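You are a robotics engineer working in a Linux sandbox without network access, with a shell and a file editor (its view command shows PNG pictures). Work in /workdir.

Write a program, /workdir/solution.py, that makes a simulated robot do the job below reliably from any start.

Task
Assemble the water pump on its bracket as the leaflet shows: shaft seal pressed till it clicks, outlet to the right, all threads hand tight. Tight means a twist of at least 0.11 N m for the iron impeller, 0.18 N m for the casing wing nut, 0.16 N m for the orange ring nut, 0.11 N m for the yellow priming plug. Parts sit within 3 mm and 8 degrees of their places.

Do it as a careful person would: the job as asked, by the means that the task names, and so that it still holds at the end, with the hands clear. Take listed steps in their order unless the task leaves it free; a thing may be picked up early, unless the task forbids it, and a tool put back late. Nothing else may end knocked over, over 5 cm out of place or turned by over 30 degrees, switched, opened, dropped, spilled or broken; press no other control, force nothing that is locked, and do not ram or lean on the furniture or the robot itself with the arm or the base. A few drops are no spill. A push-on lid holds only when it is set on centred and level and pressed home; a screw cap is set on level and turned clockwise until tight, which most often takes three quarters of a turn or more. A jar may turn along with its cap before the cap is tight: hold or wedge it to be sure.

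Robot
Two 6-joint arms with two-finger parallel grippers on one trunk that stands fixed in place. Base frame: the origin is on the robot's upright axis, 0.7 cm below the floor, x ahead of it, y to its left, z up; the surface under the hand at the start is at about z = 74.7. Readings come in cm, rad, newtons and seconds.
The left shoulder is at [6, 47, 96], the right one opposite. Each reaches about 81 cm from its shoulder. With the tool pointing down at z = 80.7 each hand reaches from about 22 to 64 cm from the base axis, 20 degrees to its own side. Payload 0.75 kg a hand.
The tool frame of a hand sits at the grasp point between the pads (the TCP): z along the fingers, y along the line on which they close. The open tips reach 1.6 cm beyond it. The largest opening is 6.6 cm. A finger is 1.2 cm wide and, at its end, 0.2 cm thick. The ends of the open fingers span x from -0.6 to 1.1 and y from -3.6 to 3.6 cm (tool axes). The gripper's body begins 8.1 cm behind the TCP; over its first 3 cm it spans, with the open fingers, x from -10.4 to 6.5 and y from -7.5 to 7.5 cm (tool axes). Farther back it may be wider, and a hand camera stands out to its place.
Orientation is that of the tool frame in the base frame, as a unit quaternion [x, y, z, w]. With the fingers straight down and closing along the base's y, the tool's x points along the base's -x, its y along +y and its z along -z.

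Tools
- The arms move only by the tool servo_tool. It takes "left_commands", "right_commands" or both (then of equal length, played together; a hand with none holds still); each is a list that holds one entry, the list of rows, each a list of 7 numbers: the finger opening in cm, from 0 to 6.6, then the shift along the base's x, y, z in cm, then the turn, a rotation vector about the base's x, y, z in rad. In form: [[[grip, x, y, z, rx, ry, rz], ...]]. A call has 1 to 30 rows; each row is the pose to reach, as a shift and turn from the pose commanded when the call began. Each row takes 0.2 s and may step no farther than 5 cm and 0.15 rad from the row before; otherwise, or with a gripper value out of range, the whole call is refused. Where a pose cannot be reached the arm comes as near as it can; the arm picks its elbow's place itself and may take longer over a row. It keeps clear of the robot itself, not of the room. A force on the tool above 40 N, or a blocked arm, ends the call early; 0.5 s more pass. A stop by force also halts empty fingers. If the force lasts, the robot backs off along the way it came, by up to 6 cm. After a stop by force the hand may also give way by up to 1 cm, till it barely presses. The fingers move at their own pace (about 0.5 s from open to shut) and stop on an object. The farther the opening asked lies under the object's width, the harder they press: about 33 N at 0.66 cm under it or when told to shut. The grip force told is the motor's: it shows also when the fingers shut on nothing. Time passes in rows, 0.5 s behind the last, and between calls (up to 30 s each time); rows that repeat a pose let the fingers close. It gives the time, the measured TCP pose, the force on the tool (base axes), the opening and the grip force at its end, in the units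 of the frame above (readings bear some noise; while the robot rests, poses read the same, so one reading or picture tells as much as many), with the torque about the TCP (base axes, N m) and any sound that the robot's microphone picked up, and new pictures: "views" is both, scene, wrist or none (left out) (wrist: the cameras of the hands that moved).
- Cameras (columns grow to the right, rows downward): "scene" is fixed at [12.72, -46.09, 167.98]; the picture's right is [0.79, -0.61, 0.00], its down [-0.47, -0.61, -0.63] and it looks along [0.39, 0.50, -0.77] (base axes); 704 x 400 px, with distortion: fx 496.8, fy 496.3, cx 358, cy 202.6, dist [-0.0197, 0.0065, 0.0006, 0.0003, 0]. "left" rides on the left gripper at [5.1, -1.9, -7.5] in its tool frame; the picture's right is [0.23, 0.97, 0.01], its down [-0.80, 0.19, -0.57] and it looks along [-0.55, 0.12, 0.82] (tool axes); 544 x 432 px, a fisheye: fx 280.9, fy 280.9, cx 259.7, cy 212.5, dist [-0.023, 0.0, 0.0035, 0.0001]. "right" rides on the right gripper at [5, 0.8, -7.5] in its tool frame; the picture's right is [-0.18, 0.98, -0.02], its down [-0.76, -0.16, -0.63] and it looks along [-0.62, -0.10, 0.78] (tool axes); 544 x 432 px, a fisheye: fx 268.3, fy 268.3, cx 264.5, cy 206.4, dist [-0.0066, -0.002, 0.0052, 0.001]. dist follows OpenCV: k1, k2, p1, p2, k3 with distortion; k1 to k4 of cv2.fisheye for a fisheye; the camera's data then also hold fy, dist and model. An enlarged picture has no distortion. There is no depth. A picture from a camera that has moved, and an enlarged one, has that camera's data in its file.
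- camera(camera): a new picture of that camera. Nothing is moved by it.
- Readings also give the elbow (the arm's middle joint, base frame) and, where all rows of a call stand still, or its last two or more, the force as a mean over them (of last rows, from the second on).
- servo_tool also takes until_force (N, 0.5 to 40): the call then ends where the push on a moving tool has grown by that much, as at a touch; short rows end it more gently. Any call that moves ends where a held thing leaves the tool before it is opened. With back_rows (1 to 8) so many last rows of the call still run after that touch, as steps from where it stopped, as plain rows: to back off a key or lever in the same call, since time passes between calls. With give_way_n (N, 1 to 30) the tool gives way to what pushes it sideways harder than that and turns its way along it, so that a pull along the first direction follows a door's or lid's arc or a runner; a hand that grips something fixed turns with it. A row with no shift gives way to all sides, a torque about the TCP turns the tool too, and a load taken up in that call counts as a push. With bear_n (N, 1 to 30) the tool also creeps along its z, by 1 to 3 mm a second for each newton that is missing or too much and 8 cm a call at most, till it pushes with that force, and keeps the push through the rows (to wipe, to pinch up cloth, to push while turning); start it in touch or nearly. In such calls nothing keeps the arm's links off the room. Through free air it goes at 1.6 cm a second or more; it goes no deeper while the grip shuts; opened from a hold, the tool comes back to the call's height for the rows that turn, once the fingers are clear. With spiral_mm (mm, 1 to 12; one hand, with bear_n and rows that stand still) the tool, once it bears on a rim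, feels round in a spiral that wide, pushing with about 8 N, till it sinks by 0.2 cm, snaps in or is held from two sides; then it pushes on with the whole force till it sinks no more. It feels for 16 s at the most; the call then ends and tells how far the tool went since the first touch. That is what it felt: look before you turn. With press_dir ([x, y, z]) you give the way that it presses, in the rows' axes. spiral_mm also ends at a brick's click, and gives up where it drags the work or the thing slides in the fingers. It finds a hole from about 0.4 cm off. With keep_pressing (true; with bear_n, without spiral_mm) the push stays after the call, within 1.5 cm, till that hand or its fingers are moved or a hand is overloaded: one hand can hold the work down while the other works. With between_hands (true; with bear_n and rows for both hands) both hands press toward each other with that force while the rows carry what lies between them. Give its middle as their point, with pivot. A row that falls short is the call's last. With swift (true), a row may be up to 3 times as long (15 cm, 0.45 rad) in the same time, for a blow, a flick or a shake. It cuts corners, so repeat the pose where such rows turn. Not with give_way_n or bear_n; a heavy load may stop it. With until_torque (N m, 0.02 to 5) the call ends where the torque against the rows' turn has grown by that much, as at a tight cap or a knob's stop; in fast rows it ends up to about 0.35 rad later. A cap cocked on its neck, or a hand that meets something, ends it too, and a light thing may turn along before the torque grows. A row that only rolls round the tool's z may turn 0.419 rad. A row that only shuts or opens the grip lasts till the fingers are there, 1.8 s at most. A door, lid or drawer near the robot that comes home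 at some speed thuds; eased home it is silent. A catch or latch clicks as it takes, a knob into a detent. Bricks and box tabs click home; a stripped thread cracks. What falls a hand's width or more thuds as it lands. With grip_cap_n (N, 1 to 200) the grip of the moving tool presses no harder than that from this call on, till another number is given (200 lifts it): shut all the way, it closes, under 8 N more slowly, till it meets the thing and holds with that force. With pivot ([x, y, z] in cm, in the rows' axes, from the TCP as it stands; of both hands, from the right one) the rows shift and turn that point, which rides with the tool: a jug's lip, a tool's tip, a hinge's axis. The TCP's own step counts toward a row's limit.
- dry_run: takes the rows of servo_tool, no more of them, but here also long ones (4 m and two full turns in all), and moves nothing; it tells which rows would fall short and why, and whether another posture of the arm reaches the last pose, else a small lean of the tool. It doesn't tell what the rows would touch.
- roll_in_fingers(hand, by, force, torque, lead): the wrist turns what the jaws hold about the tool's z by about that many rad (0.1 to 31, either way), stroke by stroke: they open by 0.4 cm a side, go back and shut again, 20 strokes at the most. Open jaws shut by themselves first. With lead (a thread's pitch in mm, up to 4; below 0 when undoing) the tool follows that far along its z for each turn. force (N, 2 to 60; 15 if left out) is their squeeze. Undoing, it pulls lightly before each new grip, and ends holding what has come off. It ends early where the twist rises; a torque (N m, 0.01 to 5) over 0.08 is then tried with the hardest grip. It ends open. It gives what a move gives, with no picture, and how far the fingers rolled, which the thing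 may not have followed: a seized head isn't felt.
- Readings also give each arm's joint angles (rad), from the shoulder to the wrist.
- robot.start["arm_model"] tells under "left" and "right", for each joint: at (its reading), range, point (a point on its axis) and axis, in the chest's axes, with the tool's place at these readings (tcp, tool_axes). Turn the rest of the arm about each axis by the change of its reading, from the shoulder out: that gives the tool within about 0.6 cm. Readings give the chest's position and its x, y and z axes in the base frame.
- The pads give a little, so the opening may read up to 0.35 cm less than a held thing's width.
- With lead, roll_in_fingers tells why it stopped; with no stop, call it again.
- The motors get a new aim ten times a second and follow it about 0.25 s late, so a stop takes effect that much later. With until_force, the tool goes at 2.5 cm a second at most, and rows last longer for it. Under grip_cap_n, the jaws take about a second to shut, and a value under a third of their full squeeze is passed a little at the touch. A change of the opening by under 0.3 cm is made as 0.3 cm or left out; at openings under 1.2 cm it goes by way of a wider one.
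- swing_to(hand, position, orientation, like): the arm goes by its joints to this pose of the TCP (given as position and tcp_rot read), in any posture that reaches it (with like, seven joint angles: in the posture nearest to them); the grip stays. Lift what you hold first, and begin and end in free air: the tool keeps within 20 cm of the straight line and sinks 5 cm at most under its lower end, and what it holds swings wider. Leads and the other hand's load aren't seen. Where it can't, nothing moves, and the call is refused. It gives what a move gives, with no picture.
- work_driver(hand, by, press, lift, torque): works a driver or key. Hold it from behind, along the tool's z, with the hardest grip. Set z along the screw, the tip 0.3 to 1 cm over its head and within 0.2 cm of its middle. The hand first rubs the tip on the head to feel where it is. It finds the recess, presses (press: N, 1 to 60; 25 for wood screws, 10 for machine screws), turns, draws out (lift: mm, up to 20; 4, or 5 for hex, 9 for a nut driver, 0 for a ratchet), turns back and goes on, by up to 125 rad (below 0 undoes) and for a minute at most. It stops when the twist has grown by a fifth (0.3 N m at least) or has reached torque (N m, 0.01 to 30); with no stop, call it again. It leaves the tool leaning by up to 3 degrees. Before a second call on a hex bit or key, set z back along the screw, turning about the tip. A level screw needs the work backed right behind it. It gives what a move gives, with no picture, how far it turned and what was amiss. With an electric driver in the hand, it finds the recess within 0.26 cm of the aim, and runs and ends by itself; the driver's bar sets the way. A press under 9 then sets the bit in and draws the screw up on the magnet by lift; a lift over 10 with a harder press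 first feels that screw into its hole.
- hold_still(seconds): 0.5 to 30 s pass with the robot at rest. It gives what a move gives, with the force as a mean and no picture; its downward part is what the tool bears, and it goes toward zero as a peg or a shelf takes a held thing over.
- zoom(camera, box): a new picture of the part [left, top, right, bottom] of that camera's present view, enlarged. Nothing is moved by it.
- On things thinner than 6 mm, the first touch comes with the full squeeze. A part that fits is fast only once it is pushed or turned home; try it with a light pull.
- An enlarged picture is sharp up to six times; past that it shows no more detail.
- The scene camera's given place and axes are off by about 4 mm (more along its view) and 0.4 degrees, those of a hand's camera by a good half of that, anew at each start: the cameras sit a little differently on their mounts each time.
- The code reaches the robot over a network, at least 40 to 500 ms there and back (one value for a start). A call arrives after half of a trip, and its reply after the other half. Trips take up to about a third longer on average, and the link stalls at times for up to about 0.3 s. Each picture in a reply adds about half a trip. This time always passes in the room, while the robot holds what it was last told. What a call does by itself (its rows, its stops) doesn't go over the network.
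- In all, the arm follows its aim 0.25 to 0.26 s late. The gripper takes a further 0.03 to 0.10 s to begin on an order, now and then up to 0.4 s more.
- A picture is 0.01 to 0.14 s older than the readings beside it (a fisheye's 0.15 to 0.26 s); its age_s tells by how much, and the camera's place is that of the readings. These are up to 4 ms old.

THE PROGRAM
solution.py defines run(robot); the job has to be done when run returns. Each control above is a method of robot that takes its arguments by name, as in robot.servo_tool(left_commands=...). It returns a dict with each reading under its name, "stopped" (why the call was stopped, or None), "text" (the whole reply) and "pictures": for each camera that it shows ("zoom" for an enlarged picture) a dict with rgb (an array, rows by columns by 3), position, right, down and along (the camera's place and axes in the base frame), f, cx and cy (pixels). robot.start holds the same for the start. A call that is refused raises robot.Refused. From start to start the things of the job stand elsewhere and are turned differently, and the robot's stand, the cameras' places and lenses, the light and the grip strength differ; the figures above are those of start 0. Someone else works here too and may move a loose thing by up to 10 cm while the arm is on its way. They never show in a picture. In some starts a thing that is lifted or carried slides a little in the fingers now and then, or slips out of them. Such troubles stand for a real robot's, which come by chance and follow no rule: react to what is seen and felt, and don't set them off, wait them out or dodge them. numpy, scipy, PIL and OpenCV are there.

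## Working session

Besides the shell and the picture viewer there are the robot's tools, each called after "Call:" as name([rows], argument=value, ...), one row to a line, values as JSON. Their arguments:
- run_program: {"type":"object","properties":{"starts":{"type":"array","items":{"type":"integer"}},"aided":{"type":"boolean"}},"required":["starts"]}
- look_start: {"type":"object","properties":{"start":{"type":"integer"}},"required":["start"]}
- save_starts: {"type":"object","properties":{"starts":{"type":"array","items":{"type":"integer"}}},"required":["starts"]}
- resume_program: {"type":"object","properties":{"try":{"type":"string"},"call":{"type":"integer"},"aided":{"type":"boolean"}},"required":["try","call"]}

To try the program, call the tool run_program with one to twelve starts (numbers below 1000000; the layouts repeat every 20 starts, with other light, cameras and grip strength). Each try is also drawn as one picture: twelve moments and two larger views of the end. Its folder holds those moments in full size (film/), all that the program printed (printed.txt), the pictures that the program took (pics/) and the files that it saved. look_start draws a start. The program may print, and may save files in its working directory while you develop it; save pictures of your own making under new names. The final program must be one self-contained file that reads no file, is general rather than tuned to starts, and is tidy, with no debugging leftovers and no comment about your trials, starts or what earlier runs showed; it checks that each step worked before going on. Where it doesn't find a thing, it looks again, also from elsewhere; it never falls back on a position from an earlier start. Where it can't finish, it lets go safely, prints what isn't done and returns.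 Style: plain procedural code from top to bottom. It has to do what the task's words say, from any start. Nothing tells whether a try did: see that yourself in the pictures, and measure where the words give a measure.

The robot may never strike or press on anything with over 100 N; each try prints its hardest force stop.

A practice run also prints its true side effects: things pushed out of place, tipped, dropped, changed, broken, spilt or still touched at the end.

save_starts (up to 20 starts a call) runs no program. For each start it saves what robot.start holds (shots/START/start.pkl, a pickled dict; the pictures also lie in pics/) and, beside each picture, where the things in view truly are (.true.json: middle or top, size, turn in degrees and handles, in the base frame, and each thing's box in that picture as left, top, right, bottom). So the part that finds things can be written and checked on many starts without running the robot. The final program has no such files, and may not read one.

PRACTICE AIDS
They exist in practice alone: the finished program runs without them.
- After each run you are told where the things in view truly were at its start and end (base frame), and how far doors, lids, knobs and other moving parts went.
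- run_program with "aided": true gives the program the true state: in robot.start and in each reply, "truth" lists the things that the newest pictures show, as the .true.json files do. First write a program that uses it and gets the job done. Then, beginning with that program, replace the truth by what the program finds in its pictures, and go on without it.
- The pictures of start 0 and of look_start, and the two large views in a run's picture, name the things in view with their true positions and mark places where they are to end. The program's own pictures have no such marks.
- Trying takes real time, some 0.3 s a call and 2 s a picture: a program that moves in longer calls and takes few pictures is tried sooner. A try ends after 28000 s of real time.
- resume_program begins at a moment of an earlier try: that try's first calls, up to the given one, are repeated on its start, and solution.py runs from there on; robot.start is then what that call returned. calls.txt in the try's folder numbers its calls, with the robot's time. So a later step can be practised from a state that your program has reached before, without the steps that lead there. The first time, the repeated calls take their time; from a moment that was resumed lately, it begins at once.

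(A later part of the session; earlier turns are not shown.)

```bash
cd /workdir/dev && cat src/30_calib.py src/35_find.py
```

```text
# ---------------------------------------------------------------- self-calibration

# x, y to the hand's own side, z, lean, direction of the lean from straight out, roll
SURVEY = [(33, 18, 96, 0.00, 0.0, -0.6), (34, 2, 95, 0.10, 0.0, 0.7), (42, 4, 99, 0.25, -1.2, 1.3),
          (50, 3, 95, 0.35, 0.6, -0.4), (47, 16, 100, 0.25, 1.3, -1.2), (58, 16, 94, 0.30, -0.3, 0.3),
          (44, 28, 94, 0.00, 0.0, 1.5), (55, 27, 97, 0.05, 0.0, 2.5), (58, 28, 99, 0.20, 0.0, -1.3),
          (62, 38, 95, 0.25, -0.9, -0.4), (54, 40, 99, 0.05, 0.0, 1.2), (50, 44, 98, 0.30, 1.2, 0.0),
          (52, 50, 99, 0.00, 0.0, -2.5), (43, 58, 99, 0.10, 0.0, -1.2), (30, 55, 98, 0.05, 0.0, -0.1),
          (44, 43, 99, 0.00, 0.0, 1.9), (33, 41, 97, 0.10, -1.0, 1.0), (34, 42, 96, 0.15, 0.0, -1.6),
          (32, 30, 98, 0.35, 0.0, 0.2)]


def survey(hand):
    """Pictures of the hand's half of the bench from many sides."""
    side = 1 if hand == "left" else -1
    views = []
    for x, y, z, lean, direction, roll in SURVEY:
        point = np.array([x, side * y, z], float)
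        swing(hand, leaning(point, heading(hand, point) - side * direction, lean, -side * (roll + direction)), FULL_OPEN)
        command("hold_still", seconds=0.5)
        views.append(snapshot(hand))
    park(hand)
    return views


def find_fingers(hand, views):
    """What stays dark in all of one hand's pictures is its fingers: mask them, and set the camera's mount by them."""
    steady = np.mean([view["rgb"] for view in views], axis=0).astype(np.uint8)
    bright = cv2.GaussianBlur(steady.max(axis=2), (0, 0), 2)
    ARM[hand]["clear"] = cv2.erode((bright > 0.55 * np.percentile(bright, 80)).astype(np.uint8), np.ones((11, 11)))
    view = dict(ARM[hand]["lens"], rgb=steady, pose=ARM[hand]["mount"], grippers={})
    fingers = gripper_solids(np.eye(4), views[0]["grippers"][hand][1])[:2]
    shift, _ = best_shift(fingers, [view], [0.6, 0.6, 0.6])
    move, _, _ = fit([(kind, shifted(pose, shift)) for kind, pose in fingers], [view], np.repeat([0.004, 0.3], 3),
                     blurs=(5, 3, 1.5, 1, 0.7))
    ARM[hand]["seen mount"] = inv(move @ frame(shift=shift)) @ ARM[hand]["mount"]


def bench_plane(points):
    """Height at the base's axis and slopes of the nearly level plane that holds the most widely spread points."""
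    points = points[(abs(points[:, 0] - 50) < 30) & (abs(points[:, 1]) < 55)]
    weights = KDTree(points).query_ball_point(points, 4, return_length=True) ** -0.8
    planes = np.column_stack(combinations(np.arange(-12, 3, 0.1) + np.median(points[:, 2]), *[np.linspace(-0.015, 0.015, 7)] * 2))
    return max(planes, key=lambda plane: (abs(plane[0] + points[:, :2] @ plane[1:] - points[:, 2]) < 0.2) @ weights)


def features_of(view):
    spots, looks = cv2.SIFT_create(1500, contrastThreshold=0.008).detectAndCompute(
        cv2.cvtColor(view["rgb"], cv2.COLOR_RGB2GRAY), ARM[view["camera"]]["clear"])
    return lens_rays(view, np.array([spot.pt for spot in spots]) - 0.25), np.sqrt(looks / looks.sum(axis=1, keepdims=True))


def feature_tracks(views, features, guided):
    """Spots seen in three or more pictures: for each sighting its picture, its spot and its ray."""
    rays, looks = zip(*features)
    sights = [(ray @ view["pose"][:3, :3].T).astype(np.float32) for ray, view in zip(rays, views)]
    first = np.cumsum([0] + [len(ray) for ray in rays])
    gazes = np.array([carry_points(view["pose"], 30 * UP) for view in views])
    links = []
    for i in range(len(views)):
        for j in np.flatnonzero(norm(gazes[:i] - gazes[i], axis=1) < 36):
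            slack = 0.2 if not guided else 0.006 if views[i]["camera"] == views[j]["camera"] else 0.025
            planes = unit(np.cross(sights[i], views[j]["pose"][:3, 3] - views[i]["pose"][:3, 3])).astype(np.float32)
            distance = np.where(abs(planes @ sights[j].T) < slack, 1 - looks[i] @ looks[j].T, np.float32(0.14))
            there, best = distance.argmin(axis=1), distance.min(axis=1)
            distance[np.arange(len(there)), there] = 1
            here = np.flatnonzero(best < 0.55 * distance.min(axis=1))
            there = there[here]
            if not guided and len(set(there)) >= 20:
                flat = [ray[:, :2] / ray[:, 2:] for ray in (rays[i][here], rays[j][there])]
                agree = cv2.findEssentialMat(*flat, np.eye(3), cv2.RANSAC, 0.99, 0.005, 200)[1].ravel() > 0
                here, there = here[agree], there[agree]
            if len(set(there)) >= (6 if guided else 20):
                links.append(np.c_[first[i] + here, first[j] + there])
    links = np.vstack(links)
    graph = sparse.coo_matrix((np.ones(len(links)), links.T), (first[-1], first[-1]))
    spot = connected_components(graph, directed=False)[1]
    picture = np.repeat(np.arange(len(views)), np.diff(first))
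    sightings = np.bincount(spot)
    distinct = np.bincount(np.unique(spot * len(views) + picture) // len(views))
    keep = ((sightings >= 3) & (distinct == sightings))[spot]
    return picture[keep], np.unique(spot[keep], return_inverse=True)[1], np.vstack(rays)[keep]


def adjust_bundle(views, picture, spot, rays):
    """Bundle adjustment for the arms' errors and the height of the level bench. Returns the spots in space."""
    count = len(views)
    spread = np.r_[np.tile(np.repeat([0.008, 0.05, 0.003, 0.06, 0.004, 0.2], 3), 2), np.tile(np.repeat([0.001, 0.03], 3), count)]

    def arm_model(hand, own):
        shoulder = frame(shift=ARM[hand]["shoulder"])
        return dict(offsets=own[:6], mount=nudged(ARM[hand]["seen mount"], own[6:12]), base=nudged(shoulder, own[12:]) @ inv(shoulder))

    def camera_poses(state):
        poses = []
        for hand, own in zip(HANDS, state[:36].reshape(2, 18)):
            arm = arm_model(hand, own)
            read = np.array([view["read"] for view in views if view["camera"] == hand])
            poses.append(arm["base"] @ with_offsets(hand, read, arm["offsets"]) @ arm["mount"])
        return nudged(np.concatenate(poses), state[36:].reshape(-1, 6))

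    def triangulate(poses):
        sight = np.einsum("nij,nj->ni", poses[picture, :3, :3], rays)
        across = np.eye(3) - sight[:, :, None] * sight[:, None]
        matrix, target = np.zeros((spot.max() + 1, 3, 3)), np.zeros((spot.max() + 1, 3, 1))
        np.add.at(matrix, spot, across + 1e-3 * np.eye(3))
        np.add.at(target, spot, across @ poses[picture, :3, 3:] + 1e-3 * (poses[picture, :3, 3] + 35 * sight)[..., None])
        return np.linalg.solve(matrix, target)[..., 0]

    state = np.zeros(len(spread))
    for step in range(30):
        poses = camera_poses(state)
        if step in (0, 5, 10, 16):
            points = triangulate(poses)
        offset = points[spot] - poses[picture, :3, 3]
        reach, toward = np.maximum(norm(offset, axis=1), 5), unit(offset)
        sight = np.einsum("nij,nj->ni", poses[picture, :3, :3], rays)
        miss = norm(toward - sight, axis=1)
        noise = max(0.0015, 0.05 * 0.8 ** step)
        weight = 1 / np.hypot(noise, miss)
        by_point = (np.eye(3) - toward[:, :, None] * toward[:, None]) / reach[:, None, None]
        blocks = np.concatenate([np.cross(np.eye(3), sight[:, None]), -by_point, by_point], 2) * weight[:, None, None]
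        columns = np.c_[6 * picture[:, None] + np.arange(6), 6 * count + 3 * spot[:, None] + np.arange(3)]
        slope = sparse.csr_matrix((blocks.ravel(), (np.repeat(np.arange(3 * len(miss)), 9),
                                                    np.repeat(columns, 3, axis=0).ravel())))
        pull = slope.T @ ((toward - sight) * weight[:, None]).ravel()
        normal = (slope.T @ slope).tocsc()
        cut = 6 * count
        level = np.zeros(points.shape)
        if step == 22:
            plane = bench_plane(points)
            ROOM["bench"] = plane @ [1, 50, 0]
        if step >= 22:
            above = points[:, 2] - (plane[0] + points[:, :2] @ plane[1:] if step == 22 else ROOM["bench"])
            level[:, 2] = (abs(above) < 0.4) * (abs(points[:, 1]) < 55) / (0.08 ** 2 + 2 * above ** 2)
            pull[cut:] += (level * (points - ROOM["bench"])).ravel()
        own = (normal[cut:, cut:] + sparse.diags(2e-3 + level.ravel())).tobsr((3, 3))
        own = sparse.bsr_matrix((inv(own.data), own.indices, own.indptr))
        mixed = normal[:cut, cut:]
        chain = np.hstack([np.column_stack([twist_between(poses, camera_poses(state + probe)).ravel() / 1e-4
                                            for probe in 1e-4 * np.eye(len(state))[:36]]), np.eye(cut)])
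        reduced = chain.T @ (normal[:cut, :cut] - mixed @ own @ mixed.T).toarray() @ chain
        change = -np.linalg.solve(reduced + np.diag(spread ** -2),
                                  chain.T @ (pull[:cut] - mixed @ (own @ pull[cut:])) + state / spread ** 2)
        state += change
        points -= np.clip((own @ (pull[cut:] + mixed.T @ (chain @ change))).reshape(-1, 3), -5, 5)
    for hand, own in zip(HANDS, state[:36].reshape(2, 18)):
        ARM[hand].update(arm_model(hand, own))
    for view, pose in zip(views, camera_poses(state)):
        view.update(pose=pose, grippers={view["camera"]: (pose @ inv(ARM[view["camera"]]["mount"]), FULL_OPEN)})
    return points[np.bincount(spot, miss < 0.003) >= 3]


def calibrate(views):
    for hand in HANDS:
        find_fingers(hand, [view for view in views if view["camera"] == hand])
    features = [features_of(view) for view in views]
    for guided in (False, True):
        ROOM["spots"] = adjust_bundle(views, *feature_tracks(views, features, guided))


# ---------------------------------------------------------------- finding things on the bench

CELL = 0.15
MAP_X, MAP_Y = 18 + CELL * np.arange(468), -66 + CELL * np.arange(852)


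# per kind: its colour as tone() gives it, its circles as radius and height, and the tilts at which it can lie (degrees)
LOOKS = {
    "bracket": ((0, 0, 0), [(5.5, 3.2), (4.2, 3.5)], [], 0.5),
    "casing": ((-0.3, 0.38, -0.37), [(4.9, 3.7), (1.58, 6.73)], [30, 100, 150], 0.55),
    "diffuser": ((0.01, -0.02, 0.22), [(4.1, 3.1), (1.19, 4.97)], [20, 90, 147], 0.5),
    "gasket": ((0.05, -0.06, -0.55), [(4.6, 0.2), (5.2, 0.2)], [8], 0.55),
    "impeller": ((0.02, 0.02, -0.47), [(3.35, 0.3), (0.88, 2.5)], [15, 155], 0.57),
    "ring nut": ((0.27, -0.29, -0.05), [(2.55, 2), (1.27, 2.1)], [180, 15, 90], 0.55),
    "neck ring": ((0.38, -0.08, -0.27), [(1.6, 0.55), (2.22, 0.55)], [15], 0.6),
    "hose tail": ((-0.01, 0.04, -0.16), [(1.97, 0.3), (0.85, 4.38), (1.15, 4.3)], [180, 20, 100], 0.6),
    "valve": ((0.05, -0.05, -0.67), [(1.98, 1), (0.75, 2.2)], [180, 20, 50, 135], 0.6),
    "washer": ((-0.18, -0.26, 0.08), [(0.68, 0.2), (1.1, 0.2)], [25], 0.6),
    "seal": ((0.05, -0.03, -0.68), [(1.22, 1.16), (0.62, 1.16)], [180, 25, 90], 0.58),
    "plug": ((0.12, -0.51, -0.02), [(1.1, 1.1)], [90, 63, 120, 180], 0.4),
    "shim": ((0.11, -0.34, 0), [(1.115, 0.15), (0.615, 0.15)], [25], 0.56),
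    "wing nut": ((0.09, -0.2, -0.42), [(0.6, 0.8), (0.315, 0.87)], [180, 36, 98], 0.43),
}


def tone(view, rgb):
    """Red and blue against green, and brightness, as logarithms and against the colour of the bracket."""
    paler = rgb + np.float32(8) + np.float32(0.2) * rgb.max(-1, keepdims=True, initial=0)
    return np.log(paler) @ np.float32([[1, 0, 0], [-1, -1, 1], [0, 1, 0]]) - ARM[view["camera"]]["cast"]


def laid_flat(view):
    """The picture laid onto the bench and weighted: its edges' direction (two channels) and strength, its tone, and 1."""
    if "flat" in view:
        return view["flat"]
    ground = np.stack(np.broadcast_arrays(MAP_X[1::3, None], MAP_Y[1::3], ROOM["bench"]), -1)
    eye = view["pose"][:3, 3]
    free = in_sight(ground.reshape(-1, 3) + unit(eye - ground).reshape(-1, 3) * 1.8, eye, assembly()).reshape(ground.shape[:2])
    coarse = np.dstack([project(view, ground), free * np.clip(2.5 * unit(eye - ground)[..., 2] - 1.05, 0, 1)])
    columns, rows, steep = cv2.split(cv2.resize(coarse.astype(np.float32), None, fx=3, fy=3))
    flat, colour = (cv2.remap(image, columns, rows, cv2.INTER_LINEAR, borderMode=cv2.BORDER_REPLICATE)
                    for image in (softened(dict(view)), tone(view, view["rgb"])))
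    dx, dy = cv2.Scharr(flat, -1, 0, 1) / 32, cv2.Scharr(flat, -1, 1, 0) / 32
    even, odd = (cv2.transform(term, np.ones((1, 3))) for term in (dx * dx - dy * dy, 2 * dx * dy))
    power = np.hypot(even, odd) + 0.05 ** 2
    weight = 100 * cv2.remap(ARM[view["camera"]]["clear"], columns, rows, cv2.INTER_NEAREST) * steep
    channels = cv2.merge([even / power, odd / power, 1 - 0.05 ** 2 / power, *cv2.split(colour), np.ones_like(power)])
    left, top, width, height = cv2.boundingRect((weight > 0).astype(np.uint8))
    flat = np.clip(np.round(channels * weight[..., None]), -127, 127)[top:top + height + 1, left:left + width + 1]
    return view.setdefault("flat", (flat.astype(np.int8), (left, top)))


def layer_of(views, height):
    """The mean of the views' channels, each moved to where it shows things of that height over the bench."""
    total = np.zeros((len(MAP_X), len(MAP_Y), 7), np.int16)
    for view in views:
        channels, corner = laid_flat(view)
        eye = view["pose"][:3, 3] - [MAP_X[0], MAP_Y[0], ROOM["bench"]]
        share = height / eye[2]
        if share < 0.7:
            warp = np.c_[np.eye(2) * (1 - share), np.multiply(corner, 1 - share) + share * eye[1::-1] / CELL]
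            total += cv2.warpAffine(channels.astype(np.int16), warp, total.shape[1::-1])
    return np.moveaxis(total / (total[..., 6:] + np.float32(20)), 2, 0).astype(np.float16)


def smoothed(channel, width):
    return cv2.GaussianBlur(channel.astype(np.float32), (0, 0), width / CELL)


def roundness(layer, radius):
    """For each cell, how well the layer's edges run round it at that radius."""
    reach = int(1.1 * radius / CELL) + 3
    x, y = np.mgrid[-reach:reach + 1, -reach:reach + 1] * CELL
    band = np.exp(-0.5 * ((np.hypot(x, y) - radius) / (0.07 + 0.015 * radius)) ** 2)
    return np.maximum(0, sum(cv2.filter2D(channel.astype(np.float32), -1, band * wave(2 * np.arctan2(y, x)) / band.sum())
                             for channel, wave in zip(layer, (np.cos, np.sin))))


def lumpiness(layer, radius):
    """For each cell, how many more edges of mixed directions the layer has within that radius than farther out."""
    inner, outer = (smoothed(layer[2], width) - np.hypot(smoothed(layer[0], width), smoothed(layer[1], width))
                    for width in (0.5 * radius, 1.2 * radius))
    return np.maximum(0, inner - outer)


def colour_misfit(kind, tones, near=False):
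    """How far the tones are from the kind's own, which shows deeper in some lights, and darker close under the hand."""
    colour = np.float32(LOOKS[kind][0]) - np.float32([0, 0, near / 3])
    spread = np.float32([0.05, 0.1 if kind in ("shim", "wing nut") else 0.07, 0.2 + 0.1 * near]) + 0.15 * abs(colour)
    hue = (colour / spread)[:2]
    depth = np.clip((tones / spread)[..., :2] @ hue / (hue @ hue + 1e-6), 0.85, 1.7 + near / 2)
    misfits = ((tones - colour * depth[..., None] ** np.float32([1, 1, 0])) / spread) ** 2
    return misfits[..., :2].sum(-1) / depth + misfits[..., 2]


def likely_places(kind, layer_at, upright, count):
    """Where the middle of a thing of the kind may be, the likeliest place first."""
    circles, shape = np.multiply(LOOKS[kind][1], ROOM["size"]), solid(kind)
    feet = np.array([0] if kind == "bracket" else [0, 0.5, 1, 1.75])
    radius = norm(shape["high"] - shape["low"]) / 3
    if upright:
        scores = [np.prod([roundness(layer_at(round(4 * (foot + z))), r) for r, z in circles], 0) ** (1 / len(circles))
                  for foot in feet]
    else:
        scores = [lumpiness(layer_at(round(4 * (foot + 0.6 * radius))), radius) for foot in feet[:3]]
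    match = np.exp(-0.5 * colour_misfit(kind, np.dstack(layer_at(round(4 * circles[0, 1]) + 1)[3:6])))
    best = np.max(scores, 0) * (0.05 + smoothed(match, radius / 2)) ** (0.3 if upright else 0.8)
    cells = np.argwhere(best == ndimage.maximum_filter(best, 15))
    return [np.array([MAP_X[i], MAP_Y[j], ROOM["bench"] + feet[np.argmax([score[i, j] for score in scores])] + shape["high"][2] / 2])
            for i, j in cells[np.argsort(-best[tuple(cells.T)])[:count]]]


def views_of(point, radius, views, count=5):
    """Cuttings around the point from the views that show it best, the best one last."""
    chosen = []
    for view in views:
        column, row = project(view, point).astype(int)
        offset = view["pose"][:3, 3] - point
        if in_picture(view, point) and ARM[view["camera"]]["clear"][row, column]:
            half = int(1.3 * radius * view["f"] / norm(offset)) + 16
            left, top = max(column - half, 0), max(row - half, 0)
            cutting = dict(view, rgb=view["rgb"][top:row + half, left:column + half], cx=view["cx"] - left, cy=view["cy"] - top)
            free = radius > 4 or in_sight(point[None], view["pose"][:3, 3], assembly())[0]
            chosen.append((free + offset[2] / norm(offset) ** 2.5, cutting))
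    return [cutting for _, cutting in sorted(chosen, key=itemgetter(0))[-count:]]


def tones_at(points, views, solids):
    """The tones that the views show at those of the points which the solids leave in sight."""
    samples = [np.zeros((1, 3), np.float32)]
    for view in views:
        shown = points[in_picture(view, points)]
        shown = shown[in_sight(shown, view["pose"][:3, 3], [*solids, *hands_in(view)])]
        columns, rows = project(view, shown).round().astype(int).T
        samples.append(tone(view, view["rgb"][rows, columns]))
    return np.vstack(samples)


def colour_of(kind, pose, views, screens=()):
    """The median tone that the views show on the solid."""
    return np.median(tones_at(skin_of(kind, pose), views, [(kind, pose), *screens]), axis=0)


def outlet_shown(pose, views, screens):
    """How many more points are blue than not where a casing at that pose has its outlet."""
    outlet = skin_of("casing", pose)[solid("casing")["skin"][:, 1] < -5.5]
    return np.sign(tones_at(outlet, views, [("casing", pose), *screens]) @ [-1, 1, 0] - 0.35).sum()


def ways_to_lie(kind, tilts, middle):
    """Poses with those tilts, in every direction that makes a difference, around the middle."""
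    winged = kind in ("wing nut", "plug")
    turns = np.arange(0, np.pi, np.pi / 8) if winged else np.arange(0, 2 * np.pi, np.pi / 15) if kind == "casing" else [0]
    poses = np.vstack([
        spin(1, np.radians(tilt)) @ spin(2, turns) if tilt % 180 == 0 else
        (spin(2, np.arange(12) * np.pi / 6)[:, None] @ spin(1, np.radians(tilt)) @ spin(2, turns[::4])).reshape(-1, 4, 4)
        for tilt in tilts])
    return frame(shift=middle) @ poses @ frame(shift=-middle_of(kind, np.eye(4)))


def recognise(kind, guesses, views, reach, screens, turn=0.2, tries=2):
    """The best pose near the guesses, and how much better than a doubtful likeness the thing there is (in shape and colour)."""
    pose, support = locate(kind, guesses, views, reach, turn, screens, tries)
    if kind == "casing":    # its three lugs fit a third of a turn off as well
        pose = max(pose @ spin(2, ALL_ROUND[::8]), key=lambda third: outlet_shown(third, views, screens))
    near = views[0].get("model") != "fisheye"
    misfit = colour_misfit(kind, colour_of(kind, pose, views, screens * near), near)
    return pose, support - LOOKS[kind][3] - 0.01 * min(misfit, 15)


def raised_edges(views):
    """Points on edges above the bench: each view's edges take the height at which the other views agree most."""
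    rays = []
    for number, view in enumerate(views):
        channels, corner = laid_flat(view)
        cells = np.argwhere((channels[..., 6] > 30) & (channels[..., 2] > 0.55 * channels[..., 6]))[::2]
        eye, ground = view["pose"][:3, 3] - [MAP_X[0], MAP_Y[0], ROOM["bench"]], cells + corner[::-1]
        direction = unit(channels[tuple(cells.T)][:, :2].astype(float))
        rays.append(np.c_[ground, (eye[:2] / CELL - ground) / eye[2], direction, np.full(len(cells), number)].astype(np.float32))
    ground, slope, direction, number = np.split(np.vstack(rays), [2, 4, 6], axis=1)
    best, heights = np.full(len(ground), 0.25), np.zeros((len(ground), 1))
    for height in np.arange(0, 12, 0.35, dtype=np.float32):
        rows, columns = np.round(ground + height * slope).astype(int).T
        even, odd, share = layer_of(views, height)[[0, 1, 6]][:, rows, columns].astype(np.float32)
        seen = 0.2 * share / (1.001 - share)
        score = ((even * direction[:, 0] + odd * direction[:, 1]) * (seen + 0.2) - 0.8) / (seen + 0.5) * (1 - 0.015 * height)
        heights[score > best] = height
        best = np.maximum(best, score)
    voxel = np.array([0.45, 0.45, 0.7])
    cells = np.round(np.c_[(ground + heights * slope) * CELL, heights + 0.1] / voxel)
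    cells, votes = np.unique(np.unique(np.c_[cells, number][cells[:, 2] > 0], axis=0)[:, :3], axis=0, return_counts=True)
    return cells[votes >= 3] * voxel + [MAP_X[0], MAP_Y[0], ROOM["bench"] - 0.2]


def map_obstacles():
    """Keep what stands on the bench and is no part of the kit, as columns of points."""
    bench, points = ROOM["bench"], ROOM["edges"]
    for kind, pose in standing():
        points = points[distance_to(kind, pose, points) > (1.5 if kind in ("bracket", "casing") else 0.9)]
    points = points[KDTree(points).query(points, 4)[0][:, -1] < 1.2]
    tall = ROOM["spots"][ROOM["spots"][:, 2] > bench + 10]
    tall = tall[KDTree(tall).query(tall, 3)[0][:, -1] < 6]
    points = np.vstack([points, *(tall + 2 * step for step in np.vstack([np.eye(3), -np.eye(3)]))])
    points = np.vstack([points[points[:, 2] > bench + drop] - drop * UP for drop in np.arange(0.5, 10, 0.7)])
    ROOM["obstacles"] = KDTree(points[norm((points - BODY["bracket"]["pose"][:3, 3])[:, :2], axis=1) > 7.5])
```

```bash
cd /workdir/dev && cat src/38_search.py src/40_plan.py
```

```text
def measure_bracket(place, overviews):
    """Set the bracket's pose and the kit's size, and bring both arms and both cameras' colours to agree on it."""
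    guesses = frame(np.outer(np.arange(-1, 1.01, 0.08), UP), place * [1, 1, 0] + (ROOM["bench"] + 3.25) * UP)
    pose, support = locate("bracket", guesses, views_of(place, 10, overviews), [0.4, 0.4, 0.4])
    if support < 0.4:
        raise Setback("the bracket is not in sight")
    BODY["bracket"] = dict(kind="bracket", pose=pose, hand=None, mounted=True)
    views = {hand: [] for hand in HANDS}
    for hand in HANDS:
        for angle in heading(hand, place) + np.array([-1.1, 0, 1.1]):
            look_at(pose[:3, 3] + 1.5 * UP, 8, [hand], np.array([-np.cos(angle), -np.sin(angle), 1.3]))
            views[hand].append(close_up(hand, pose[:3, 3] + 1.5 * UP, 8))
            overviews.append(snapshot(hand))
    for _ in range(3):
        moves, _, growths = zip(*(fit([("bracket", pose)], views[hand], [0.01, 0.01, 0.03, 0.3, 0.3, 0.3], blurs=(6, 3, 1.5, 1),
                                      growth=0.03) for hand in HANDS))
        seen = np.array(moves) @ pose
        pose = nudged(pose, twist_between(pose, seen).mean(0))
        ROOM["size"] *= 1 + np.mean(growths)
    BODY["bracket"]["pose"] = frame(UP * yaw_of(pose), pose[:3, 3])
    for hand, own in zip(HANDS, seen):
        ARM[hand]["cast"] = colour_of("bracket", own, views[hand])
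        ARM[hand]["base"] = shifted(ARM[hand]["base"], (pose - own)[:3, 3])
        say(hand, 'reg', twist_between(own, BODY["bracket"]["pose"]) * [57, 57, 57, 10, 10, 10], np.array(growths) * 100)
    for view in overviews:
        view.pop("flat", None)


def radius_of(kind):
    return norm(solid(kind)["high"] - solid(kind)["low"]) / 2.4


def usual_tilts(kind):
    return LOOKS[kind][2][:2] if kind == "plug" else [0]


def inspect(name, pose, looks=1):
    """Look closely, from up to that many sides, at what may be the part; if it is, note its pose."""
    kind, wish = kind_of(name), None
    middle, radius = middle_of(kind, pose), radius_of(kind) + 1.2
    guesses = np.concatenate([[pose], ways_to_lie(kind, usual_tilts(kind), middle)[:30 * (kind != "casing")]])
    for _ in range(looks):
        view = close_up(look_at(middle, radius, wish=wish), middle, radius)
        pose, likeness = recognise(kind, guesses, [view], [0.7, 0.7, 0.25], standing(name))
        say('inspect', name, pose[:3, 3] - UP * ROOM['bench'], 'tilt', np.degrees(tilt_of(pose)), likeness); show('inspect', view, [(kind, pose)], standing(name))
        if likeness > -0.06:
            BODY[name] = dict(kind=kind, pose=pose, hand=None, mounted=False)
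            return True
        wish = carry_points(spin(2, 2.1), view["pose"][:3, 3] - middle)
    return False


def kind_of(name):
    return name.rstrip(" 123")


def places_on_pump(name, views):
    """Where on the pump the part may have come to rest: on its own guide, or where the views show its colour."""
    kind = kind_of(name)
    places = list(middle_of(kind, seats_of(name)[0]) + np.outer(np.arange(0.3, SEATS[kind].entry + 0.8, 1.1), UP))
    points = np.vstack([skin_of(*piece) for piece in assembly()]) + (0.2 + solid(kind)["high"][2] / 3) * UP
    points = points[np.min([distance_to(*piece, points) for piece in assembly()], 0) > 0.15]
    matches, sightings = np.zeros(len(points)), np.ones(len(points))
    for view in views_of(places[0], 12, views, 10):
        seen = in_picture(view, points) & in_sight(points, view["pose"][:3, 3], [*assembly(), *hands_in(view)])
        columns, rows = project(view, points[seen]).round().astype(int).T
        matches[seen] += np.exp(-0.5 * colour_misfit(kind, tone(view, view["rgb"][rows, columns])))
        sightings += seen
    for _ in range(3):
        places.append(points[np.argmax(matches / sightings)])
        matches[norm(points - places[-1], axis=1) < radius_of(kind) + 1] = 0
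    return places


def search(name, views, places, thorough):
    """Go through the places where the views may show the part until a close look bears one out."""
    kind, doubtful = kind_of(name), []
    tilts = sorted({*usual_tilts(kind), *LOOKS[kind][2] * thorough})

    def bears_out(pose, looks):
        if not inspect(name, pose, looks):
            PAST["mistakes"].append((kind, middle_of(kind, pose)))
        return name in BODY

    for place in places:
        if not (cuttings := views_of(place, radius_of(kind) + 1.5, views)):
            continue
        pose, likeness = recognise(kind, ways_to_lie(kind, tilts, place), cuttings, [1.2, 1.2, 0.7], assembly())
        middle = middle_of(kind, pose)
        likeness -= 0.05 * sum(other == kind and norm(spot - middle) < 1.5 for other, spot in PAST["mistakes"])
        if likeness > -0.06 and not taken(name, middle, thorough):
            if likeness < 0.06:
                doubtful.append((-likeness, pose))
            elif bears_out(pose, 2):
                return True
    return any(bears_out(pose, 1 + thorough) for _, pose in sorted(doubtful, key=itemgetter(0))[:3])


def taken(name, place, thorough):
    """Whether a known thing rules out that the part has its middle at that place."""
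    seat = middle_of(kind_of(name), seats_of(name)[0])
    if thorough and norm(place[:2] - seat[:2]) < 1.5 and place[2] > seat[2] - 0.4:
        return False
    return any(distance_to(other, pose, place) < 0.05 if other in ("bracket", "gasket") or thorough and radius_of(other) > 3
               else norm((place - middle_of(other, pose)) * [1, 1, 0.5]) < solid(other)["high"][0] for other, pose in standing())


def places_on_bench(name, layer_at, thorough):
    """The likeliest places for the part at which no known thing stands."""
    kind, places = kind_of(name), []
    orders = [False, True] if kind in WINGED else [True, False][:1 + thorough]
    for place in np.stack([likely_places(kind, layer_at, upright, 80) for upright in orders], 1).reshape(-1, 3):
        if all(norm(place - other) > 0.8 for other in places) and not taken(name, place, thorough):
            places.append(place)
    return places


def search_bench(names, views, around=None):
    """Look for the parts, all over or around a point: first as they mostly lie, then lying any way. Returns whether all are found."""
    layer_at = layers_of(views)
    for thorough, count in ((False, 70), (True, 20)):
        for name in [name for name in names if name not in BODY]:
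            places = places_on_bench(name, layer_at, thorough)
            if around is not None:
                places = [place for place in places if norm(place - around) < 15][:count // 3]
            search(name, views, places[:count], thorough)
    return all(name in BODY for name in names)


def layers_of(views):
    return lru_cache(10)(lambda quarters: layer_of(views, quarters / 4))


def take_stock():
    """Calibrate both arms on pictures of the bench, then find the bracket, the parts and the obstacles."""
    park("right")
    views = survey("left") + survey("right")
    calibrate(views)
    ROOM["obstacles"] = KDTree(ROOM["spots"])
    measure_bracket(likely_places("bracket", layers_of(views), True, 1)[0], views)
    ROOM["edges"] = raised_edges(views)
    map_obstacles()
    search_bench(sorted(ORDER, key=lambda name: list(LOOKS).index(kind_of(name))), views)
    map_obstacles()


# ---------------------------------------------------------------- choosing grips

ALL_ROUND = np.arange(24) * np.pi / 12


def pinch(height, width, depth, floor, directions=range(0, 180, 15), price=0.0, aside=0.0, tipped=0.0):
    """A way to hold a part: at that height and width, that deep between the fingers, which stay above the floor."""
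    directions = np.radians(np.r_[directions, np.add(directions, 180)])
    return dict(height=height, width=width, depth=depth, floor=floor, directions=directions, price=price, aside=aside, tipped=tipped)


PINCHES = {
    "seal": [pinch(0.7, 2.45, 0.4, 0.15)],
    "shim": [pinch(0.1, 2.23, 0.1, -0.01)],
    "impeller": [pinch(2.05, 1.92, 0.45, 1.48)],
    "gasket": [pinch(0.15, 0.6, 0.15, -0.01, aside=side) for side in (4.9, -4.9)],
    "diffuser": [pinch(4.2, 3.04, 0.6, 3.4)],
    "neck ring": [*[pinch(0.32, 0.64, 0.22, 0.06, aside=side) for side in (1.92, -1.92)], pinch(0.32, 4.4, 0.22, 0.06, price=25.0)],
    "casing": [pinch(5.7, 4.0, 0.8, 4.5)],
    "wing nut": [pinch(0.6, 1.2, 0.3, 0.15, [-20, -10, 0, 10, 20]),
                 *[pinch(0.6, 1.25, 0.3, 0.25, [-20, 20], 1.5, tipped=angle) for angle in (0.17, -0.17)],
                 pinch(1.05, 2.85, 0.55, 0.2, [90], 0.5), pinch(1.05, 2.8, 0.55, 0.2, [80, 100, 110], 1.0),
                 *[pinch(1.05, 2.85, 0.55, 0.3, [80, 100], 2.0, tipped=angle) for angle in (0.14, -0.14)],
                 pinch(1.05, 2.85, 0.08, 0.2, [90], 2.5)],
    "washer": [pinch(0.125, 2.2, 0.125, -0.01)],
    "plug": [pinch(2.25, 0.5, 0.5, 1.6, [0]), pinch(2.5, 0.5, 0.3, 1.6, [0], 1.0), pinch(2.25, 0.75, 0.5, 1.6, [-10, 10], 1.5),
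             pinch(2.2, 2.18, 0.5, 1.6, [90], 1.0), pinch(2.2, 2.18, 0.5, 1.6, [80, 100], 1.5),
             pinch(1.28, 2.25, 0.4, -1, price=2.0), pinch(1.43, 2.85, 0.3, -1, [0], 3.0, tipped=QUARTER)],
    "valve": [pinch(1.7, 1.58, 0.45, 1.15)],
    "hose tail": [pinch(3.2, 2.4, 0.8, 0.6)],
    "ring nut": [pinch(1.1, 5.16, 0.6, 0.3)],
}
# holds aslant the wings, which are steady only while the nut is on its stud
TURNING_PINCHES = {"wing nut": [pinch(1.05, width, 0.55, 0.2, [direction], 2.0 + 5 * abs(angle), tipped=angle)
                                for direction, width in ((120, 2.6), (130, 2.25), (140, 1.7)) for angle in (0, 0.17, -0.17)]}


@cache
def grips_of(kind, turning=False):
    """Tool poses in the part's own frame, the widths that they hold, and how poor they are."""
    size, found = ROOM["size"], []
    for way in PINCHES[kind] + TURNING_PINCHES.get(kind, []) * turning:
        direction, lean = combinations(way["directions"], np.r_[-3.1:-1.25:0.2, -1.2:1.25:0.1, 1.3:3.2:0.2])
        sine = abs(np.sin(lean))
        too_low = np.maximum(way["depth"] * np.maximum(np.cos(lean), 0) + 0.5 * sine - way["height"] + way["floor"], 0)
        to_corner = np.minimum(too_low / (sine + 1e-6), 1.3 * sine)
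        spot = TIP + np.c_[to_corner * np.sign(lean), np.full(len(lean), way["aside"] * size), too_low - to_corner * sine - way["depth"]]
        tools = (frame(np.outer(direction, UP), UP * way["height"] * size) @ spin(0, way["tipped"]) @ spin(1, np.pi - lean)
                 @ frame(shift=-spot))
        points = gripper_points(way["width"] * size + 0.2)
        fits = distance_to(kind, np.eye(4), carry_points(tools, points[points[:, 2] > -4][::2])).min(1) > -0.02
        found.append((tools[fits], np.full(fits.sum(), way["width"] * size), way["price"] + 6 * (to_corner * sine)[fits]))
    return [np.concatenate(column) for column in zip(*found)]


def grip_costs(hand, kind, pose, lift=1.5):
    """For each grip on the part at that pose, how awkward it is there and that much higher, the things around it aside."""
    tools = pose @ grips_of(kind)[0]
    lowest = skin_of(kind, pose)[:, 2].min()
    corners = np.vstack([piece["corners"].reshape(-1, 3) for piece in SHAPES["gripper"]])
    fine = ((tools[:, 2, 2] < -0.3) & (abs(tools[:, 2, 1]) < 0.45)
            & (carry_points(tools, corners)[..., 2].min(1) > np.clip(lowest, ROOM["bench"], ROOM["bench"] + 1) + 0.5)
            & (carry_points(tools, TIP + [[0.5, 0, 0], [-0.5, 0, 0]])[..., 2].min(1) > lowest - 0.1))
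    costs = np.full(len(tools), np.inf)
    costs[fine] = (np.maximum(strain(hand, tools[fine]), strain(hand, shifted(tools[fine], lift * UP)))
                   + 1.5 * np.arccos(-tools[fine, 2, 2].clip(-1)) ** 2 + 12 * tools[fine, 2, 1] ** 2)
    if kind == "casing":    # it is too heavy to lift at full stretch
        stretch = norm(tools[:, :2, 3] - ARM[hand]["shoulder"][:2], axis=1) + 1.3 * norm(wrist_offset(hand, tools), axis=1)
        costs += np.where(stretch < 142, 0.1 * np.maximum(stretch - 135, 0) ** 2, np.inf)
    return costs


def free_spot(name):
    """The best empty place on the bench that both hands reach."""
    spots = np.column_stack(combinations(np.arange(29, 43, 1.5), np.arange(-15, 15.1, 1.5), [ROOM["bench"] + 1]))
    stretch = np.max([norm(spots[:, :2] - ARM[hand]["shoulder"][:2], axis=1) for hand in HANDS], axis=0)
    merit = np.minimum(room_at(spots, name, 14) - radius_of(kind_of(name)), 7) - 0.2 * norm(spots[:, :2] - [34, 0], axis=1)
    return spots[np.argmax(merit - 3 * np.maximum(stretch - 65, 0) * (name == "casing"))] - UP


def resting_poses(name):
    """Poses in which the part can be set down on an empty place, to be taken anew."""
    kind, pose = BODY[name]["kind"], BODY[name]["pose"]
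    lies = ([frame(shift=-middle_of(kind, pose)) @ pose] * bool(tilt_of(pose) > 0.8) + [np.eye(4)] * (kind != "plug")
            + [spin(0, 1.7), spin(0, -1.7)] * bool(tilt_of(pose) > 2.3))
    spot = free_spot(name)
    poses = np.concatenate([frame(np.outer(ALL_ROUND[::2], UP), spot - UP * skin_of(kind, lie)[:, 2].min()) @ lie
                            for lie in lies or [np.eye(4)]])
    room = room_at(skin_of(kind, poses), name, 0.8).min(1)
    return poses[room > room.max() - 0.3]


def staleness(name, tools):
    """For each tool pose, how like it is to those with which the part has been tried before."""
    return sum(np.maximum(1 - norm((tools - tried) * [0.9, 0.9, 0.9, 0.2], axis=(1, 2)), 0)
               for other, tried in PAST["grips"] if other == name)


def plan_carry(name, seats, askew=0.0):
    """The part's next move, to a seat or to a stop on the bench: its cost, the hand, the grip and its width, and the goal."""
    kind, lying = BODY[name]["kind"], BODY[name]["pose"]
    pose = turned(lying, middle_of(kind, lying), askew)
    tools, widths, prices = grips_of(kind)
    goals = np.concatenate([seats, resting_poses(name)])
    clear_at = SEATS[kind].entry + 0.4 if kind == "neck ring" else 0.7 * SEATS[kind].down
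    ends = np.concatenate([shifted(seats, clear_at * UP), goals[len(seats):]])
    taking = np.array([grip_costs(hand, kind, pose) for hand in HANDS]) + prices + 3 * staleness(name, pose @ tools)
    giving = np.array([[grip_costs(hand, kind, goal, SEATS[kind].entry + 0.7) for hand in HANDS] for goal in goals])
    if kind in TIGHT:
        giving[:len(seats)] += sum(np.minimum(np.roll(giving[:len(seats)], back, 0), 4) for back in (1, 2, 3, 4)) / 4
    known = {}

    def cramped(place, grip):
        tool = place @ tools[grip]
        key = (np.round(tool, 2) + 0.0).tobytes(), widths[grip]
        if key not in known:
            known[key] = price_of(crowding(shifted(tool, np.outer([0, 1.2, 2.5], UP)), widths[grip] + [0, 0.8], name).max())
            if known[key] < 20:
                screens = standing(name) + gripper_solids(shifted(tool, UP / 2), widths[grip])[:2]
                seen = in_sight(skin_of(kind, place)[::9] + UP / 2, carry_points(tool, [5, 0, -7.5]) + UP / 2, screens)
                known[key] += 6 * (1 - seen.mean()) ** 2
        return known[key]

    onward = np.zeros(len(goals))
    for stop in range(len(seats), len(goals)):
        cost = cheapest(giving[:len(seats)] + giving[stop] + prices,
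                        lambda seat, _, grip: cramped(ends[seat], grip) + cramped(goals[stop], grip), 12)[1]
        onward[stop] = bool(len(seats)) * (3 + min(cost, 30)) + 0.3 * tilt_of(goals[stop])
    index, cost = cheapest(giving + taking + onward[:, None, None],
                           lambda goal, _, grip: cramped(pose, grip) + (cramped(pose, grip) < 20 and cramped(ends[goal], grip)), 3000)
    if len(seats): say('plan', name, askew, index and (HANDS[index[1]], bool(index[0] < len(seats)), np.degrees(np.pi - tilt_of(np.array([pose, goals[index[0]]]) @ tools[index[2]])).round(), widths[index[2]].round(1)), cost, 'checks', len(known))
    goal, side, grip = index or (0, 0, 0)
    return cost + 15 * abs(askew), HANDS[side], inv(lying) @ pose @ tools[grip], widths[grip] + 2 * abs(askew), goals[goal]


def choose_move(name, seats):
    """Plan the part's next move; one that lies awkwardly may be gripped askew, so that the fingers turn it into line."""
    move = plan_carry(name, seats)
    if move[0] > 12 and (tilt_of(BODY[name]["pose"]) > 0.3 or kind_of(name) in WINGED):
        move = min([move, *(plan_carry(name, seats, askew) for askew in (0.25, -0.25, 0.55, -0.55))], key=itemgetter(0))
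    return move
```

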